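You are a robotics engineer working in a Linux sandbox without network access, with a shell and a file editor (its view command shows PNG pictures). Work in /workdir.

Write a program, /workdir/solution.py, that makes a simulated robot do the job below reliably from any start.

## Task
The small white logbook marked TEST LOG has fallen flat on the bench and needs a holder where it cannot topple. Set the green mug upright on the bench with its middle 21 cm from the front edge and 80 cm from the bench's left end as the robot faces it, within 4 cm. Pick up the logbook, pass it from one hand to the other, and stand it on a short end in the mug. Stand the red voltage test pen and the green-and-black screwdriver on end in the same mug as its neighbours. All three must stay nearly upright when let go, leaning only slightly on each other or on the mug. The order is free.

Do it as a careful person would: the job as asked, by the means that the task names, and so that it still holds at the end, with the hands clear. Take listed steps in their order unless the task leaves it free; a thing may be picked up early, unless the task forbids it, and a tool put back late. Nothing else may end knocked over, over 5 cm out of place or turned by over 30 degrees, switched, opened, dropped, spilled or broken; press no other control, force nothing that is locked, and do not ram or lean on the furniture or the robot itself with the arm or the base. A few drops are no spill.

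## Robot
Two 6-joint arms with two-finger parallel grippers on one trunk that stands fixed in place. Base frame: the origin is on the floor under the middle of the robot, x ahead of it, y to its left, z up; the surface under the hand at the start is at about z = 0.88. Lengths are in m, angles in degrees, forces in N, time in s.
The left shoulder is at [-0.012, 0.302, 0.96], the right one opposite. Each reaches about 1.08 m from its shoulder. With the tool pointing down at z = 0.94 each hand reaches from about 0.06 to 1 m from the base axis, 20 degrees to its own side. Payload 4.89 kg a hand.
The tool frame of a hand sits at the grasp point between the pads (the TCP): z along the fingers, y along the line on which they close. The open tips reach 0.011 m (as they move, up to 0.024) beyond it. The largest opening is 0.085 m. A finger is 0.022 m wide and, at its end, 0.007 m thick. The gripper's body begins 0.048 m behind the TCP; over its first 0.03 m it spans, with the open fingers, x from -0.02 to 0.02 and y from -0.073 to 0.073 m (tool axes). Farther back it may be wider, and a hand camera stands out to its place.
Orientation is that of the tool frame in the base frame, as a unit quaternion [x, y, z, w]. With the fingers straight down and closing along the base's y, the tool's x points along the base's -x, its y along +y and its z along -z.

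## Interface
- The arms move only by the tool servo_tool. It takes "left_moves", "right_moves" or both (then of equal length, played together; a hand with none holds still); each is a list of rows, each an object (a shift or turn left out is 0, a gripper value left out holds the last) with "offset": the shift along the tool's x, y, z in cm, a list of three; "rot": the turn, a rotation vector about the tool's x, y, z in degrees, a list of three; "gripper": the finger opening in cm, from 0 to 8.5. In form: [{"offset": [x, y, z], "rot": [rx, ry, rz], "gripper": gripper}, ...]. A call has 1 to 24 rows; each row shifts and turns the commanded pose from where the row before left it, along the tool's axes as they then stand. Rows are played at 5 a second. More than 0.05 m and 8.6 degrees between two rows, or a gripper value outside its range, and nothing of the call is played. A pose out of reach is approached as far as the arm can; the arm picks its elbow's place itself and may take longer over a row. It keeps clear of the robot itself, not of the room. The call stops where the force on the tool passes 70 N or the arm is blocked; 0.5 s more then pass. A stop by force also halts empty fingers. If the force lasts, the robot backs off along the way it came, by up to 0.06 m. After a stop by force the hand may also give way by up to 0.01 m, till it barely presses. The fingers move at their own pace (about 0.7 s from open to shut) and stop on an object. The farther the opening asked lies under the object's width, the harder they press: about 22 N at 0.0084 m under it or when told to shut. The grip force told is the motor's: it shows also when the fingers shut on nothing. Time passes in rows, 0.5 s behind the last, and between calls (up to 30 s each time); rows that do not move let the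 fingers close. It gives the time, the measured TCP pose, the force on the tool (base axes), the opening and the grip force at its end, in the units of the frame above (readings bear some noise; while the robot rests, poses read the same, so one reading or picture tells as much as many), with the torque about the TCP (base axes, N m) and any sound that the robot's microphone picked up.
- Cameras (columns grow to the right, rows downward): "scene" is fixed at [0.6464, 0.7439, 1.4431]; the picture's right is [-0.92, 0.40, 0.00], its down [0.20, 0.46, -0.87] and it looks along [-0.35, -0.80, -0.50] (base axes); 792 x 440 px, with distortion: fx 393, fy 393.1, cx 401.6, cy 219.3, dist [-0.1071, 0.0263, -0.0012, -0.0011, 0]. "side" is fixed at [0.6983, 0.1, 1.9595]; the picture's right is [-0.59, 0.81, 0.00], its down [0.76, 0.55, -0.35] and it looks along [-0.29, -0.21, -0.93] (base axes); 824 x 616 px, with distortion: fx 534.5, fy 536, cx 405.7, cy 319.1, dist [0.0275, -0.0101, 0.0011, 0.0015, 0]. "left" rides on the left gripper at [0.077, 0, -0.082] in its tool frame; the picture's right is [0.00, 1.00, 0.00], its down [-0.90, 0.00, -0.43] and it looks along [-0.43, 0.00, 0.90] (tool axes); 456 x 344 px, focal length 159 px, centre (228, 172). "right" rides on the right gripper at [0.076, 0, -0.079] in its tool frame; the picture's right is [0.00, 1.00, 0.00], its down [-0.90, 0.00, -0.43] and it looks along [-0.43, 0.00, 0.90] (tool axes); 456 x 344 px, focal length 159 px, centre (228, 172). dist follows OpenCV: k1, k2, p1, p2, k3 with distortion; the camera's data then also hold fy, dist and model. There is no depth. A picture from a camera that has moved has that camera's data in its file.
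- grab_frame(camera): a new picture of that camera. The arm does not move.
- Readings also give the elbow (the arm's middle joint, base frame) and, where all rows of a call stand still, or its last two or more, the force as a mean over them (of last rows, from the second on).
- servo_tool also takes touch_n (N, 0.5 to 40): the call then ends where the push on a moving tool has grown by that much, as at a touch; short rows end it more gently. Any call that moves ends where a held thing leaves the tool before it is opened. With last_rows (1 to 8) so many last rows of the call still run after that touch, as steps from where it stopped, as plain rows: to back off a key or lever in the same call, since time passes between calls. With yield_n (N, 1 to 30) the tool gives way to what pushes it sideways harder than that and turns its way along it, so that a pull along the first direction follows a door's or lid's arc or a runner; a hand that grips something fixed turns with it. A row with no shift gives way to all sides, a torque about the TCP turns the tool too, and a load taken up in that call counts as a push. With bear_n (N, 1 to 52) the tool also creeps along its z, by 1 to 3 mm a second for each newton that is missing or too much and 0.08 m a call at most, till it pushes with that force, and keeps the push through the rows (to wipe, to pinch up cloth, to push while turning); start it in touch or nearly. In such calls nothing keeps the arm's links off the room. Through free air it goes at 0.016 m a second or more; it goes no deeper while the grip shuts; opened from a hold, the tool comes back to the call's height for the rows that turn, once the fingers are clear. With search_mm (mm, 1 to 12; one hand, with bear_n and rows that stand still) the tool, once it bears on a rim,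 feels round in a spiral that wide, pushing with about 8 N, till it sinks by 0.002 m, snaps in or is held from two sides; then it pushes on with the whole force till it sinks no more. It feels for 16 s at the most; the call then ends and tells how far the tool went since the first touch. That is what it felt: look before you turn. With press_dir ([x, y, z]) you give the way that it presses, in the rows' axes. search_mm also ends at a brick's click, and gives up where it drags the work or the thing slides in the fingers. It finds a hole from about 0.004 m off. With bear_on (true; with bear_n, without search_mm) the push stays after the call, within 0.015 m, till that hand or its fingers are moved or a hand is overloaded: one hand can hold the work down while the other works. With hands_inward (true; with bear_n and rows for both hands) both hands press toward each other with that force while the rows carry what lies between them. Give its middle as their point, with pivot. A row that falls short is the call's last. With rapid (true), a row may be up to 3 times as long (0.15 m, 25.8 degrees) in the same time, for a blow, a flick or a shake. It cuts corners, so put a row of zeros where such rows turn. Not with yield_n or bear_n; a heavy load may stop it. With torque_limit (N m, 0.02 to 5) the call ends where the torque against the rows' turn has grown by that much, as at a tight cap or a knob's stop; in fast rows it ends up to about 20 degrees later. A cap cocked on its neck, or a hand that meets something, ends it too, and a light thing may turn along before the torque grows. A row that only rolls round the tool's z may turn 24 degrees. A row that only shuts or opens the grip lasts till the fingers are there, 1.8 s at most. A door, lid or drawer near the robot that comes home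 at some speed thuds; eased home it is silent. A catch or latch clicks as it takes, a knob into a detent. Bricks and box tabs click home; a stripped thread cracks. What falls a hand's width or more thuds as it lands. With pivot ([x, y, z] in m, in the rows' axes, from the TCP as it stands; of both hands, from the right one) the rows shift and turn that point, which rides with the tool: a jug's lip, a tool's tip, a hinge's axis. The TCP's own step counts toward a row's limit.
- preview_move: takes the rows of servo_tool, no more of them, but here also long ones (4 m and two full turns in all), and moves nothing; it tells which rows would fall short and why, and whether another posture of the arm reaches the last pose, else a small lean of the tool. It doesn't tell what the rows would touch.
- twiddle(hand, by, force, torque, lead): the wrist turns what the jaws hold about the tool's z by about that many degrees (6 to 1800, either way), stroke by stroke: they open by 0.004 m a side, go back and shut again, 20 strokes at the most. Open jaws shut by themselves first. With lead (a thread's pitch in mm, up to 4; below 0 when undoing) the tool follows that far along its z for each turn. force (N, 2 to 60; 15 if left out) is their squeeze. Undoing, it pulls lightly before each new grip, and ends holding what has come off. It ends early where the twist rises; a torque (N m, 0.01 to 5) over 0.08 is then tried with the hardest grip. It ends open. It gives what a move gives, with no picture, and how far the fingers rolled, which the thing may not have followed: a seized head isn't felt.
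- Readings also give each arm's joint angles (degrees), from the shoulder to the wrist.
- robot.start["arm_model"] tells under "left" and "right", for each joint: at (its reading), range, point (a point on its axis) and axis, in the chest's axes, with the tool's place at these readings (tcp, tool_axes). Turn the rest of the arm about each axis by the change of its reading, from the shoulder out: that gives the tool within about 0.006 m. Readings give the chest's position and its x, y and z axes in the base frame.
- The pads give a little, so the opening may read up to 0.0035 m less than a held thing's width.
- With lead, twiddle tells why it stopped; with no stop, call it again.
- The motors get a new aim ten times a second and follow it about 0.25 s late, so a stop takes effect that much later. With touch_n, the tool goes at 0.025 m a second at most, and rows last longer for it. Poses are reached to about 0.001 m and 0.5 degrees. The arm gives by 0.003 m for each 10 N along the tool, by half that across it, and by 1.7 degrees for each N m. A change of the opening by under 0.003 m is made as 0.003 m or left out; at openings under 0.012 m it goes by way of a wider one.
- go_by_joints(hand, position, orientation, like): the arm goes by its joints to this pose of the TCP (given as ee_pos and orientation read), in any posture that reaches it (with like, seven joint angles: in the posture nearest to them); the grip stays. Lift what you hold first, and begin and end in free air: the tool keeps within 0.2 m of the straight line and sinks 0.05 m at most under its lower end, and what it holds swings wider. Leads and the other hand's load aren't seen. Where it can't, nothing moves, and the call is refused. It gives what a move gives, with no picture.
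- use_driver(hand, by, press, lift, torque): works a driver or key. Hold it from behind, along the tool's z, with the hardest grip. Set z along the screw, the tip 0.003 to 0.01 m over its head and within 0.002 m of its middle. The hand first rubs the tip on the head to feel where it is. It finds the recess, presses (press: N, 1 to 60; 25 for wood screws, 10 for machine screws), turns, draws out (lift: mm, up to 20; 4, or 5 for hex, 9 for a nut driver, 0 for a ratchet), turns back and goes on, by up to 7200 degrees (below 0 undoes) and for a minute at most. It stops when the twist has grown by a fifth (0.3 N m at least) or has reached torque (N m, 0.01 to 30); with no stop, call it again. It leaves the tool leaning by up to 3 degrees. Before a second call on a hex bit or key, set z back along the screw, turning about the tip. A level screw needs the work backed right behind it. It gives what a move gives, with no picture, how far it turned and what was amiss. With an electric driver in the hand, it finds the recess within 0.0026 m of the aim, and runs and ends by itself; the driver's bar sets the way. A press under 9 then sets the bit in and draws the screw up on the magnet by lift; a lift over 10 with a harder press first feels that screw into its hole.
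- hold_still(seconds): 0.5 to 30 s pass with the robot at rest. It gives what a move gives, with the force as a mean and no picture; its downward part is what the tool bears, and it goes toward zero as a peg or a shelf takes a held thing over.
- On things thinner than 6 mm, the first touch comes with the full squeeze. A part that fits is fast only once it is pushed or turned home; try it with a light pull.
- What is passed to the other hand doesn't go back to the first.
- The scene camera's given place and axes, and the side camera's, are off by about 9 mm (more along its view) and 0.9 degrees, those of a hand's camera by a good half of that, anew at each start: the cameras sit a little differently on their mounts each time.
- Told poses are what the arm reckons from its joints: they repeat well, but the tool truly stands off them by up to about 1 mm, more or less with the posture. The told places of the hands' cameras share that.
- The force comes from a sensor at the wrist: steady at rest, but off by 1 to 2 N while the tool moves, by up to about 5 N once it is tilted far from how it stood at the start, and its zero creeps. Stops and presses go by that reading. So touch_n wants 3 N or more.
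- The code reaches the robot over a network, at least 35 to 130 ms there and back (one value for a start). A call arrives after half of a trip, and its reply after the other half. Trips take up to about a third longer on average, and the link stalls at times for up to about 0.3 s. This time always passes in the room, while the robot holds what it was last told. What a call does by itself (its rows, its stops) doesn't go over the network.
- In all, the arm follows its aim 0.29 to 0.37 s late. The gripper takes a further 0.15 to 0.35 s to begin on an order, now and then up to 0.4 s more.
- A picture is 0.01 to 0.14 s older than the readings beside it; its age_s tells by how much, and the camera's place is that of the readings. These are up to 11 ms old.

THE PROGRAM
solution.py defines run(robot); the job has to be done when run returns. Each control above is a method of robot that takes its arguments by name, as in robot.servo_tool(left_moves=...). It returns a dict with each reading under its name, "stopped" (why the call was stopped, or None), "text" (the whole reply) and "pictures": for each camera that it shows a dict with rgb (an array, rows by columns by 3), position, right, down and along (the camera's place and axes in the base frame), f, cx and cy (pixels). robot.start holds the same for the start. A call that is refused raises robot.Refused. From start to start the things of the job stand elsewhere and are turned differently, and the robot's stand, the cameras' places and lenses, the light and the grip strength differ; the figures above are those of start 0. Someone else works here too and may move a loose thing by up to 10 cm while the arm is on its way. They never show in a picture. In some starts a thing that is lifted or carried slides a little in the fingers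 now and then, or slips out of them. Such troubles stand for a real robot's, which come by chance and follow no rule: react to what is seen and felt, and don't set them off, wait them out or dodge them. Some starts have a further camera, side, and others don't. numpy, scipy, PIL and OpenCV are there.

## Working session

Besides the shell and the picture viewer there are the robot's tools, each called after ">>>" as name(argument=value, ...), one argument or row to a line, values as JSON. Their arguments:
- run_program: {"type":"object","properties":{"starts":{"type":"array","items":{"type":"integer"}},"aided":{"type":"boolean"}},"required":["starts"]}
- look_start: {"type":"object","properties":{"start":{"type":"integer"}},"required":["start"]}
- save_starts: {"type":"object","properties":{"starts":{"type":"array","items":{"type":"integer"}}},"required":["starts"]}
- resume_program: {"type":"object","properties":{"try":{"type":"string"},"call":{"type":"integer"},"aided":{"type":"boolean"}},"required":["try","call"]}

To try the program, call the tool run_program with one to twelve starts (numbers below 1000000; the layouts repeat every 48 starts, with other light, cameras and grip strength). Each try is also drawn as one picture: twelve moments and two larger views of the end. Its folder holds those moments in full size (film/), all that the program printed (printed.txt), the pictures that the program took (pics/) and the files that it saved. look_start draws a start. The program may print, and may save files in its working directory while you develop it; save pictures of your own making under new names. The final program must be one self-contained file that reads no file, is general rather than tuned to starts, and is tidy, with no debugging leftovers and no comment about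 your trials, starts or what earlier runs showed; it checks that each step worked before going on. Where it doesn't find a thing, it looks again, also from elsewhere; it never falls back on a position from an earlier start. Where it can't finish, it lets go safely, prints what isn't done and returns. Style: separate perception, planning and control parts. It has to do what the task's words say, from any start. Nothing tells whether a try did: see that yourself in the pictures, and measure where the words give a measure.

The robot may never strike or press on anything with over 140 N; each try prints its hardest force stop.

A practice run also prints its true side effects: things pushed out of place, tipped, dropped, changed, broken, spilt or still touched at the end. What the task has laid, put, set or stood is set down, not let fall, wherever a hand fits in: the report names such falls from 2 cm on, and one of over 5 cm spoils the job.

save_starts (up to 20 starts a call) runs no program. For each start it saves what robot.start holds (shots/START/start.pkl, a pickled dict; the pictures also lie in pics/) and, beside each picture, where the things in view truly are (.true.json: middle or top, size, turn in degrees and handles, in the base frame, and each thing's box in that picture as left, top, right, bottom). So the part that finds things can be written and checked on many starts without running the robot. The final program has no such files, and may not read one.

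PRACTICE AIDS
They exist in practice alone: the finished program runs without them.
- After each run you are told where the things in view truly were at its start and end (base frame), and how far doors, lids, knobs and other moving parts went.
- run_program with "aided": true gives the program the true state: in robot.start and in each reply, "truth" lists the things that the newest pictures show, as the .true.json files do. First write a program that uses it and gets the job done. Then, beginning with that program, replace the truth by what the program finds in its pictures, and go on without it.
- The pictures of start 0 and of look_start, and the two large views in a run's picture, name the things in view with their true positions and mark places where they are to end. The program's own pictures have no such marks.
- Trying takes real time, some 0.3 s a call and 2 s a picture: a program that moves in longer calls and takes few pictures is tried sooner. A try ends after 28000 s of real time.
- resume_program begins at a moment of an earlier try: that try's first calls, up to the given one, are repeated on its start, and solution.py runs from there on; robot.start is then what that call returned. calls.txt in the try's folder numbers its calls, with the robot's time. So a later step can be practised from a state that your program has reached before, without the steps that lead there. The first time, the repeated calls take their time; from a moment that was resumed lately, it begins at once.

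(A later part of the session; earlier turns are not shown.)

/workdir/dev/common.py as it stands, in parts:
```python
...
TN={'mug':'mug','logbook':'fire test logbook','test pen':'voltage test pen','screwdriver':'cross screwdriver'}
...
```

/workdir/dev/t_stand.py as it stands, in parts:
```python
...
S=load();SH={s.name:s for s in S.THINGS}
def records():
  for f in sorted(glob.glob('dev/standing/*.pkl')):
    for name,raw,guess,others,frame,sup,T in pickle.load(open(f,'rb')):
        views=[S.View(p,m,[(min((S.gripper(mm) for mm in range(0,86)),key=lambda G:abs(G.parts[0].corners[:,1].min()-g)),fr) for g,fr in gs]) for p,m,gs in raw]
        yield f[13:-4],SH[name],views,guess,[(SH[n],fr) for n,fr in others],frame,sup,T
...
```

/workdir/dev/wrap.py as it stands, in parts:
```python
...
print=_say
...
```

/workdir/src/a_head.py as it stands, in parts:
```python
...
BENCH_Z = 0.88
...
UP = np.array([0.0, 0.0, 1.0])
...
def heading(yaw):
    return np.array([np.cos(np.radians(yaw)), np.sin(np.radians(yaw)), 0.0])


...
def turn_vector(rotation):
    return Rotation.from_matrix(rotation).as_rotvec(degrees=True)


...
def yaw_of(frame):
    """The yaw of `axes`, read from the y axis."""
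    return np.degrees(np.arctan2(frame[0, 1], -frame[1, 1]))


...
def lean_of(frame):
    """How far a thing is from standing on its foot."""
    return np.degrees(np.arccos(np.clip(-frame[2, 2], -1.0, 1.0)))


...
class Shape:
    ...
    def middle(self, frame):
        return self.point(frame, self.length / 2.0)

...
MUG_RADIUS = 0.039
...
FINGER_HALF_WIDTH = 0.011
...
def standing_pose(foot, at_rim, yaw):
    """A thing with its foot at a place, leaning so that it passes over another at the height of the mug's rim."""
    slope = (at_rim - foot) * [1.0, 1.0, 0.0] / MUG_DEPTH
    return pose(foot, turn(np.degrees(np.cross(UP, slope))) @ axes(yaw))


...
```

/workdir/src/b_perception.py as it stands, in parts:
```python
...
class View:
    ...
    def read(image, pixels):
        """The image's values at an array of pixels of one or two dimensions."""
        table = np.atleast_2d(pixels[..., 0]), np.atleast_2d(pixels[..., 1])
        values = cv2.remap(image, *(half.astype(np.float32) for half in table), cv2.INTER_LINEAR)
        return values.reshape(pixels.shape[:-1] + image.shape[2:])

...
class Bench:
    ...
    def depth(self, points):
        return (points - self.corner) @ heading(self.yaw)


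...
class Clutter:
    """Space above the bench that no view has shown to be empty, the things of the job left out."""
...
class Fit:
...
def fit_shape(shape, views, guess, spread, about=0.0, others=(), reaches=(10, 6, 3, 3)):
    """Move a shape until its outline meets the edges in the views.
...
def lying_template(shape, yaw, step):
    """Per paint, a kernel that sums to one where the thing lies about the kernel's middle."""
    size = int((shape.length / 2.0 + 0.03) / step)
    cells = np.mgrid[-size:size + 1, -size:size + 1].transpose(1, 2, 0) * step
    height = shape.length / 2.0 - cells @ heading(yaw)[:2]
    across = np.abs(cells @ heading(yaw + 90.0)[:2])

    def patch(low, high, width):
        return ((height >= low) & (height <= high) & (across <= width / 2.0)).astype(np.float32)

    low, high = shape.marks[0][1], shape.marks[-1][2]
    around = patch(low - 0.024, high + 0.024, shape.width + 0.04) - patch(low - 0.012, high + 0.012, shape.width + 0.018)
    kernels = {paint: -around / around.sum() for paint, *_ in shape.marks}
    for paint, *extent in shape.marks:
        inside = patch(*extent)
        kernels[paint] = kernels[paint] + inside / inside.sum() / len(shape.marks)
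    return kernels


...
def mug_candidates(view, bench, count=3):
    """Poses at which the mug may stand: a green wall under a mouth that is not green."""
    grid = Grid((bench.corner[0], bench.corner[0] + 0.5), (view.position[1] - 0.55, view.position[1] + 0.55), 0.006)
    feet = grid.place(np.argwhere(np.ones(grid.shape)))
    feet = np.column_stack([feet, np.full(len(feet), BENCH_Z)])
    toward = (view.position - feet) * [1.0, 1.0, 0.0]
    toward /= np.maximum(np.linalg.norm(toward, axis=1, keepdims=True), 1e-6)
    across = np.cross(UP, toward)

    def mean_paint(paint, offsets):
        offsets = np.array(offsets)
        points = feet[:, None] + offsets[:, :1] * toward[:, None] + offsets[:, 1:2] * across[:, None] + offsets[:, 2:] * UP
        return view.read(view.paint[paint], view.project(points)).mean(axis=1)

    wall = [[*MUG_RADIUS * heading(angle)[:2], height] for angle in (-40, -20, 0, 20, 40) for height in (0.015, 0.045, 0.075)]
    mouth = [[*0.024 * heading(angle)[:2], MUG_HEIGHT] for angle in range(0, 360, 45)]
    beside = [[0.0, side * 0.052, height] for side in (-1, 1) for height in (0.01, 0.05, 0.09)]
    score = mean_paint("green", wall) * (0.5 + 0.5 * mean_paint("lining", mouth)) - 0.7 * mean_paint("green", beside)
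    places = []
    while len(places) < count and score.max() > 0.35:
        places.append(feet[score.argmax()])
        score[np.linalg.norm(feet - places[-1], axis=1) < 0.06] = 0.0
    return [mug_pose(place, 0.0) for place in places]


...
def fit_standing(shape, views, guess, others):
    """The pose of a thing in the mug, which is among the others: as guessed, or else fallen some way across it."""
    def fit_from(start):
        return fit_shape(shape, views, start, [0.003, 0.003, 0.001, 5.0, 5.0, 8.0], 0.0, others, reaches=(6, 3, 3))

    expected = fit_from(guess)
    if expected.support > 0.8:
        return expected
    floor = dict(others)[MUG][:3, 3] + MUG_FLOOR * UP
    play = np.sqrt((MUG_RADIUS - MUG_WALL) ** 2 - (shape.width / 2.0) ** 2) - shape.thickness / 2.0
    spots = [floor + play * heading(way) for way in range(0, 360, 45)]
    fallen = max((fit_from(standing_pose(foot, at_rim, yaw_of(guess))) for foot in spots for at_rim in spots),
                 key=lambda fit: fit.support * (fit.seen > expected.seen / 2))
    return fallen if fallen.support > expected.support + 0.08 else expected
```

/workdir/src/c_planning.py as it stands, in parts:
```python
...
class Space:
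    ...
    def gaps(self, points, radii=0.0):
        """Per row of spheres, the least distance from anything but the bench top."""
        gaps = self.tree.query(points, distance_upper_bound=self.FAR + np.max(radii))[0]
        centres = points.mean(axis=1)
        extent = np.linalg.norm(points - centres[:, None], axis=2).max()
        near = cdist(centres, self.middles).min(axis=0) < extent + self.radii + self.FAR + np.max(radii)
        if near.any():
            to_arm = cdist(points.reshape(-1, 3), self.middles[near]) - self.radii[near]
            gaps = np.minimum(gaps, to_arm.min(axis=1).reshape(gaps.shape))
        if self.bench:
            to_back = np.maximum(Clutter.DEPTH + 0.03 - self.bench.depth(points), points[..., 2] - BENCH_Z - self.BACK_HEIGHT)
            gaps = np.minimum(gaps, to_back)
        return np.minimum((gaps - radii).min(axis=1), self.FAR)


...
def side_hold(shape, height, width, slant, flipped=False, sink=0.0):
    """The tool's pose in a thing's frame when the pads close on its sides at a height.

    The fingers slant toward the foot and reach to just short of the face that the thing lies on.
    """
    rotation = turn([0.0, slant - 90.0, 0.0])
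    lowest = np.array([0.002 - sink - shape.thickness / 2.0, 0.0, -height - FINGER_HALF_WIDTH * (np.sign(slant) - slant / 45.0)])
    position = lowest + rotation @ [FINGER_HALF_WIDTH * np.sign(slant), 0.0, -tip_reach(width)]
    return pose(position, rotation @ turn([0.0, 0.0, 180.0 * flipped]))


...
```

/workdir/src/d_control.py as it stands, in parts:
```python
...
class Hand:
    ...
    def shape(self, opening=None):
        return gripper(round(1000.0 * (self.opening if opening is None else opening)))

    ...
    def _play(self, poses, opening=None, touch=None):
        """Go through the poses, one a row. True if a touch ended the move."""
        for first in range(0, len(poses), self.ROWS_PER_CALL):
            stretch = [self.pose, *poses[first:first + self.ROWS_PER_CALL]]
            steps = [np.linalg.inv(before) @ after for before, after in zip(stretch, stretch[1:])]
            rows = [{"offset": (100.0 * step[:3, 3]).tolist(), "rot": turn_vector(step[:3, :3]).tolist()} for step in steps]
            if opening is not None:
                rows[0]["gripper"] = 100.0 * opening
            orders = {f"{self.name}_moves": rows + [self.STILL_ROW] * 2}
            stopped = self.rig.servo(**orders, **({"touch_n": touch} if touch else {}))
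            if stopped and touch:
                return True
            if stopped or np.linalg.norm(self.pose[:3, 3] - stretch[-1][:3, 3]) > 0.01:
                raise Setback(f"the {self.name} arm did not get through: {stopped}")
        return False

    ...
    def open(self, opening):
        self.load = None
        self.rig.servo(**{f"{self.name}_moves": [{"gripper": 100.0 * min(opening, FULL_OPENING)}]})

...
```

```bash
cd /workdir; cat > dev/t_stand2.py <<'EOF'
from t_stand import *
for run,sh,views,guess,others,frame,sup,T in records():
    f=lambda st:S.fit_shape(sh,views,st,[0.003,0.003,0.001,5.0,5.0,8.0],0.0,others,reaches=(6,3,3))
    ex=f(guess)
    if ex.support>0.8: continue
    floor=dict(others)[S.MUG][:3,3]+S.MUG_FLOOR*S.UP;play=np.sqrt(.0345**2-(sh.width/2)**2)-sh.thickness/2
    sp=[floor+play*S.heading(w) for w in range(0,360,45)]
    F=[f(S.standing_pose(a,b,S.yaw_of(guess))) for a in sp for b in sp]
    d=lambda r:f"s{r.support:.2f} n{r.seen:3d} l{S.lean_of(r.frame):2.0f} e{np.linalg.norm(sh.middle(r.frame)-T[TN[sh.name]]['centre'])*1e3:2.0f}"
    print(run,sh.name[:3],len(others),'|',d(ex),'| maxsup',d(max(F,key=lambda r:r.support*(r.seen>ex.seen/2))),'| net',d(max(F,key=lambda r:(2*r.support-1)*r.seen)),flush=True)
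EOF
timeout 550 python3 dev/t_stand2.py
```

```text
009_start0 tes 3 | s0.63 n 67 l 4 e 2 | maxsup s0.60 n 55 l 3 e 4 | net s0.60 n 55 l 3 e 4
009_start3 scr 3 | s0.80 n 25 l 6 e 3 | maxsup s0.88 n 25 l 6 e 2 | net s0.88 n 25 l 6 e 2
009_start9 tes 3 | s0.68 n 68 l 5 e 2 | maxsup s0.64 n 73 l 3 e 4 | net s0.64 n 73 l 3 e 4
010_start13 tes 3 | s0.64 n 72 l 5 e 3 | maxsup s0.73 n 37 l 9 e 3 | net s0.73 n 37 l 9 e 3
010_start14 tes 3 | s0.68 n 66 l 2 e 3 | maxsup s0.57 n 72 l 4 e 5 | net s0.57 n 72 l 4 e 5
010_start15 tes 3 | s0.64 n 69 l 5 e 2 | maxsup s0.67 n 36 l11 e 4 | net s0.64 n 69 l 2 e 5
010_start16 tes 3 | s0.62 n 66 l 4 e 3 | maxsup s0.64 n 58 l 2 e 3 | net s0.64 n 58 l 2 e 3
010_start17 tes 3 | s0.66 n 68 l 6 e 2 | maxsup s0.72 n 40 l 9 e 4 | net s0.72 n 40 l 9 e 4
010_start18 tes 3 | s0.74 n 61 l 6 e 1 | maxsup s0.60 n 50 l12 e12 | net s0.60 n 50 l12 e12
010_start18 tes 3 | s0.59 n 37 l 8 e 3 | maxsup s0.79 n 28 l20 e 8 | net s0.79 n 28 l20 e 8
010_start20 log 3 | s0.77 n 87 l 1 e 1 | maxsup s0.89 n 81 l 6 e 6 | net s0.86 n 87 l 4 e 3
010_start20 tes 3 | s0.70 n 66 l 3 e 3 | maxsup s0.56 n 50 l11 e12 | net s0.56 n 50 l11 e12
010_start21 tes 3 | s0.64 n 70 l 5 e 2 | maxsup s0.73 n 62 l 2 e 5 | net s0.73 n 62 l 2 e 5
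010_start22 tes 3 | s0.69 n 62 l 6 e 2 | maxsup s0.72 n 47 l17 e 9 | net s0.72 n 47 l17 e 9
010_start24 log 3 | s0.78 n 85 l 0 e 2 | maxsup s0.86 n 71 l 3 e 1 | net s0.86 n 71 l 3 e 1
010_start24 tes 3 | s0.70 n 66 l 4 e 3 | maxsup s0.68 n 41 l17 e11 | net s0.62 n 69 l 3 e 3
014_start25 tes 3 | s0.00 n  0 l 0 e 9 | maxsup s0.86 n 59 l12 e13 | net s0.86 n 59 l12 e13
014_start25 tes 3 | s0.63 n 70 l 5 e 2 | maxsup s0.58 n 59 l 3 e 5 | net s0.68 n 34 l17 e 9
014_start26 tes 3 | s0.55 n 65 l 3 e 3 | maxsup s0.93 n 67 l 3 e 4 | net s0.93 n 67 l 3 e 4
014_start26 tes 3 | s0.69 n 62 l 7 e 2 | maxsup s0.76 n 34 l10 e 4 | net s0.76 n 34 l10 e 4
014_start28 log 3 | s0.77 n 91 l 0 e 2 | maxsup s0.78 n 87 l 4 e 5 | net s0.78 n 87 l 4 e 5
014_start28 tes 3 | s0.11 n 76 l 3 e11 | maxsup s0.81 n 57 l15 e 8 | net s0.77 n 69 l12 e12
014_start28 tes 3 | s0.75 n 65 l 4 e 2 | maxsup s0.76 n 67 l 4 e 3 | net s0.76 n 67 l 4 e 3
014_start28 log 3 | s0.77 n 83 l 1 e 2 | maxsup s0.88 n 86 l 3 e 3 | net s0.88 n 86 l 3 e 3
014_start29 log 3 | s0.25 n 93 l 2 e 7 | maxsup s0.96 n 99 l13 e 4 | net s0.96 n 99 l13 e 4
014_start32 tes 3 | s0.14 n 71 l 2 e 8 | maxsup s0.93 n 69 l 3 e 7 | net s0.93 n 69 l 3 e 7
015_start27 log 3 | s0.11 n114 l 3 e12 | maxsup s0.97 n 94 l13 e 4 | net s0.96 n 96 l14 e 1
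015_start27 tes 3 | s0.00 n  0 l 0 e13 | maxsup s0.97 n 70 l12 e 4 | net s0.97 n 70 l12 e 4
015_start27 tes 3 | s0.73 n 66 l 6 e 2 | maxsup s0.68 n 59 l 1 e 5 | net s0.84 n 32 l19 e 8
015_start29 tes 3 | s0.57 n 69 l 3 e16 | maxsup s0.95 n 55 l29 e 3 | net s0.95 n 55 l29 e 3
015_start29 tes 3 | s0.62 n 73 l13 e 6 | maxsup s0.90 n 58 l27 e 5 | net s0.90 n 58 l27 e 5
015_start29 tes 3 | s0.47 n 49 l20 e 6 | maxsup s0.74 n 34 l27 e 6 | net s0.74 n 34 l27 e 6
015_start29 tes 3 | s0.55 n 67 l 6 e13 | maxsup s0.91 n 57 l29 e 4 | net s0.91 n 57 l29 e 4
015_start29 tes 3 | s0.45 n 49 l16 e 4 | maxsup s0.86 n 44 l28 e 3 | net s0.86 n 44 l28 e 3
015_start29 tes 3 | s0.00 n  0 l 6 e24 | maxsup s0.95 n 65 l11 e 6 | net s0.95 n 65 l11 e 6
015_start29 log 3 | s0.72 n 85 l 3 e 2 | maxsup s0.86 n 79 l 7 e 5 | net s0.86 n 79 l 7 e 5
015_start29 tes 3 | s0.73 n 66 l 6 e 2 | maxsup s0.85 n 53 l 1 e 5 | net s0.85 n 53 l 1 e 5
015_start32 tes 3 | s0.00 n  0 l 5 e26 | maxsup s0.88 n 69 l14 e 6 | net s0.88 n 69 l14 e 6
015_start32 tes 3 | s0.67 n 72 l 5 e 2 | maxsup s0.65 n 66 l 3 e 6 | net s0.65 n 68 l 4 e 5
015_start33 tes 3 | s0.00 n  0 l 0 e12 | maxsup s0.95 n 63 l11 e 5 | net s0.95 n 63 l11 e 5
015_start33 tes 3 | s0.69 n 62 l 6 e 2 | maxsup s0.64 n 39 l 8 e 4 | net s0.64 n 39 l 8 e 4
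```

```bash
cd /workdir; sed -i 's/    if expected.support > 0.8:/    if expected.support > 0.7:/; s/expected.support + 0.08 else expected/expected.support + 0.25 else expected/' src/b_perception.py; timeout 550 python3 dev/t_stand.py new; awk 'length>120{print FILENAME":"FNR": "length}' src/*.py; python3 -m pyflakes --version 2>&1 | head -1
```

```text
logbook 93 err pct [1.15 1.88] sup pct [0.72 0.83 0.9 ] lean [0.51 1.4 ] cpu 0.06
    ['014_start29 e4 s0.96 l13', '015_start27 e4 s0.97 l13']
test pen 62 err pct [1.92 5.12] sup pct [0.59 0.64 0.91] lean [ 5.29 14.02] cpu 0.28
    ['014_start25 e13 s0.86 l12', '014_start28 e8 s0.81 l15', '014_start32 e7 s0.93 l3', '015_start27 e4 s0.97 l12', '015_start29 e3 s0.95 l29', '015_start29 e5 s0.90 l27', '015_start29 e6 s0.74 l27', '015_start29 e4 s0.91 l29', '015_start29 e3 s0.86 l28', '015_start29 e6 s0.95 l11', '015_start32 e6 s0.88 l14', '015_start33 e5 s0.95 l11']
screwdriver 23 err pct [3.59 4.49] sup pct [0.8  0.87 0.93] lean [0.88 4.66] cpu 0.04
    ['009_start9 e4 s1.00 l4', '010_start15 e4 s0.94 l0', '010_start17 e5 s1.00 l0', '010_start24 e4 s0.97 l0', '014_start25 e4 s0.93 l1', '014_start26 e5 s0.93 l1', '014_start26 e4 s1.00 l0', '014_start28 e5 s0.90 l1', '014_start28 e4 s0.87 l1', '015_start29 e4 s0.93 l1']
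src/b_perception.py:406: 121
src/b_perception.py:510: 123
src/b_perception.py:513: 126
src/c_planning.py:102: 126
src/c_planning.py:216: 129
src/d_control.py:82: 124
python3.13: No module named pyflakes
```

```bash
cd /workdir; python3 - <<'EOF'
def sub(p,a,b):
    s=open(p).read();assert s.count(a)==1,(p,a);open(p,'w').write(s.replace(a,b))
sub('src/b_perception.py','''    around = patch(low - 0.024, high + 0.024, shape.width + 0.04) - patch(low - 0.012, high + 0.012, shape.width + 0.018)
''','''    around = (patch(low - 0.024, high + 0.024, shape.width + 0.04)
              - patch(low - 0.012, high + 0.012, shape.width + 0.018))
''')
sub('src/b_perception.py','''        offsets = np.array(offsets)
        points = feet[:, None] + offsets[:, :1] * toward[:, None] + offsets[:, 1:2] * across[:, None] + offsets[:, 2:] * UP
''','''        nearer, aside, higher = np.transpose(offsets)[..., None]
        points = feet[:, None] + nearer * toward[:, None] + aside * across[:, None] + higher * UP
''')
sub('src/b_perception.py','''    wall = [[*MUG_RADIUS * heading(angle)[:2], height] for angle in (-40, -20, 0, 20, 40) for height in (0.015, 0.045, 0.075)]
''','''    wall = [[*MUG_RADIUS * heading(angle)[:2], height]
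            for angle in (-40, -20, 0, 20, 40) for height in (0.015, 0.045, 0.075)]
''')
sub('src/c_planning.py','''            to_back = np.maximum(Clutter.DEPTH + 0.03 - self.bench.depth(points), points[..., 2] - BENCH_Z - self.BACK_HEIGHT)
''','''            to_back = np.maximum(Clutter.DEPTH + 0.03 - self.bench.depth(points),
                                 points[..., 2] - BENCH_Z - self.BACK_HEIGHT)
''')
sub('src/c_planning.py','''    lowest = np.array([0.002 - sink - shape.thickness / 2.0, 0.0, -height - FINGER_HALF_WIDTH * (np.sign(slant) - slant / 45.0)])
''','''    back = FINGER_HALF_WIDTH * (np.sign(slant) - slant / 45.0)
    lowest = np.array([0.002 - sink - shape.thickness / 2.0, 0.0, -height - back])
''')
sub('src/d_control.py','''            rows = [{"offset": (100.0 * step[:3, 3]).tolist(), "rot": turn_vector(step[:3, :3]).tolist()} for step in steps]
''','''            rows = [{"offset": (100.0 * step[:3, 3]).tolist(), "rot": turn_vector(step[:3, :3]).tolist()}
                    for step in steps]
''')
s=open('src/a_head.py').read().rstrip('\n')+'\n';open('src/a_head.py','w').write(s)
EOF
./build.sh final; awk 'length>120' solution.py; cat > dev/unused.py <<'EOF'
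import ast,re,collections
src=open('solution.py').read();t=ast.parse(src)
names=set()
for n in ast.walk(t):
    if isinstance(n,(ast.FunctionDef,ast.ClassDef)):names.add(n.name)
    elif isinstance(n,ast.Name) and isinstance(n.ctx,ast.Store):names.add(n.id)
    elif isinstance(n,ast.Attribute) and isinstance(n.ctx,ast.Store):names.add(n.attr)
    elif isinstance(n,ast.alias):names.add(n.asname or n.name)
loads=collections.Counter([n.id for n in ast.walk(t) if isinstance(n,ast.Name) and isinstance(n.ctx,ast.Load)]+[n.attr for n in ast.walk(t) if isinstance(n,ast.Attribute) and isinstance(n.ctx,ast.Load)])
print('unused:',sorted(n for n in names if not loads[n]))
for f in ast.walk(t):
    if isinstance(f,ast.FunctionDef):
        L={n.id for n in ast.walk(f) if isinstance(n,ast.Name) and isinstance(n.ctx,ast.Load)}
        u=[n.id for n in ast.walk(f) if isinstance(n,ast.Name) and isinstance(n.ctx,ast.Store) and n.id not in L and n.id!='_']+[a.arg for a in f.args.args if a.arg not in L and a.arg!='self']
        if u:print(f.name,u)
print('blank runs',len(re.findall(r'\n{4,}',src)))
EOF
python3 dev/unused.py; timeout 200 python3 dev/fake.py 0 2; ./build.sh dev
```

```text
1789 solution.py
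unused: ['_', 'run']
carve ['layer', 'layer']
blank runs 0
0 calls 118 rows 1096 cpu 2.8 scr:r0 mug:r90 log:l45 tes:l32 scr:r45
1 calls 109 rows 1067 cpu 2.0 mug:r90 log:l45 tes:l32 scr:l45
1850 solution.py
```

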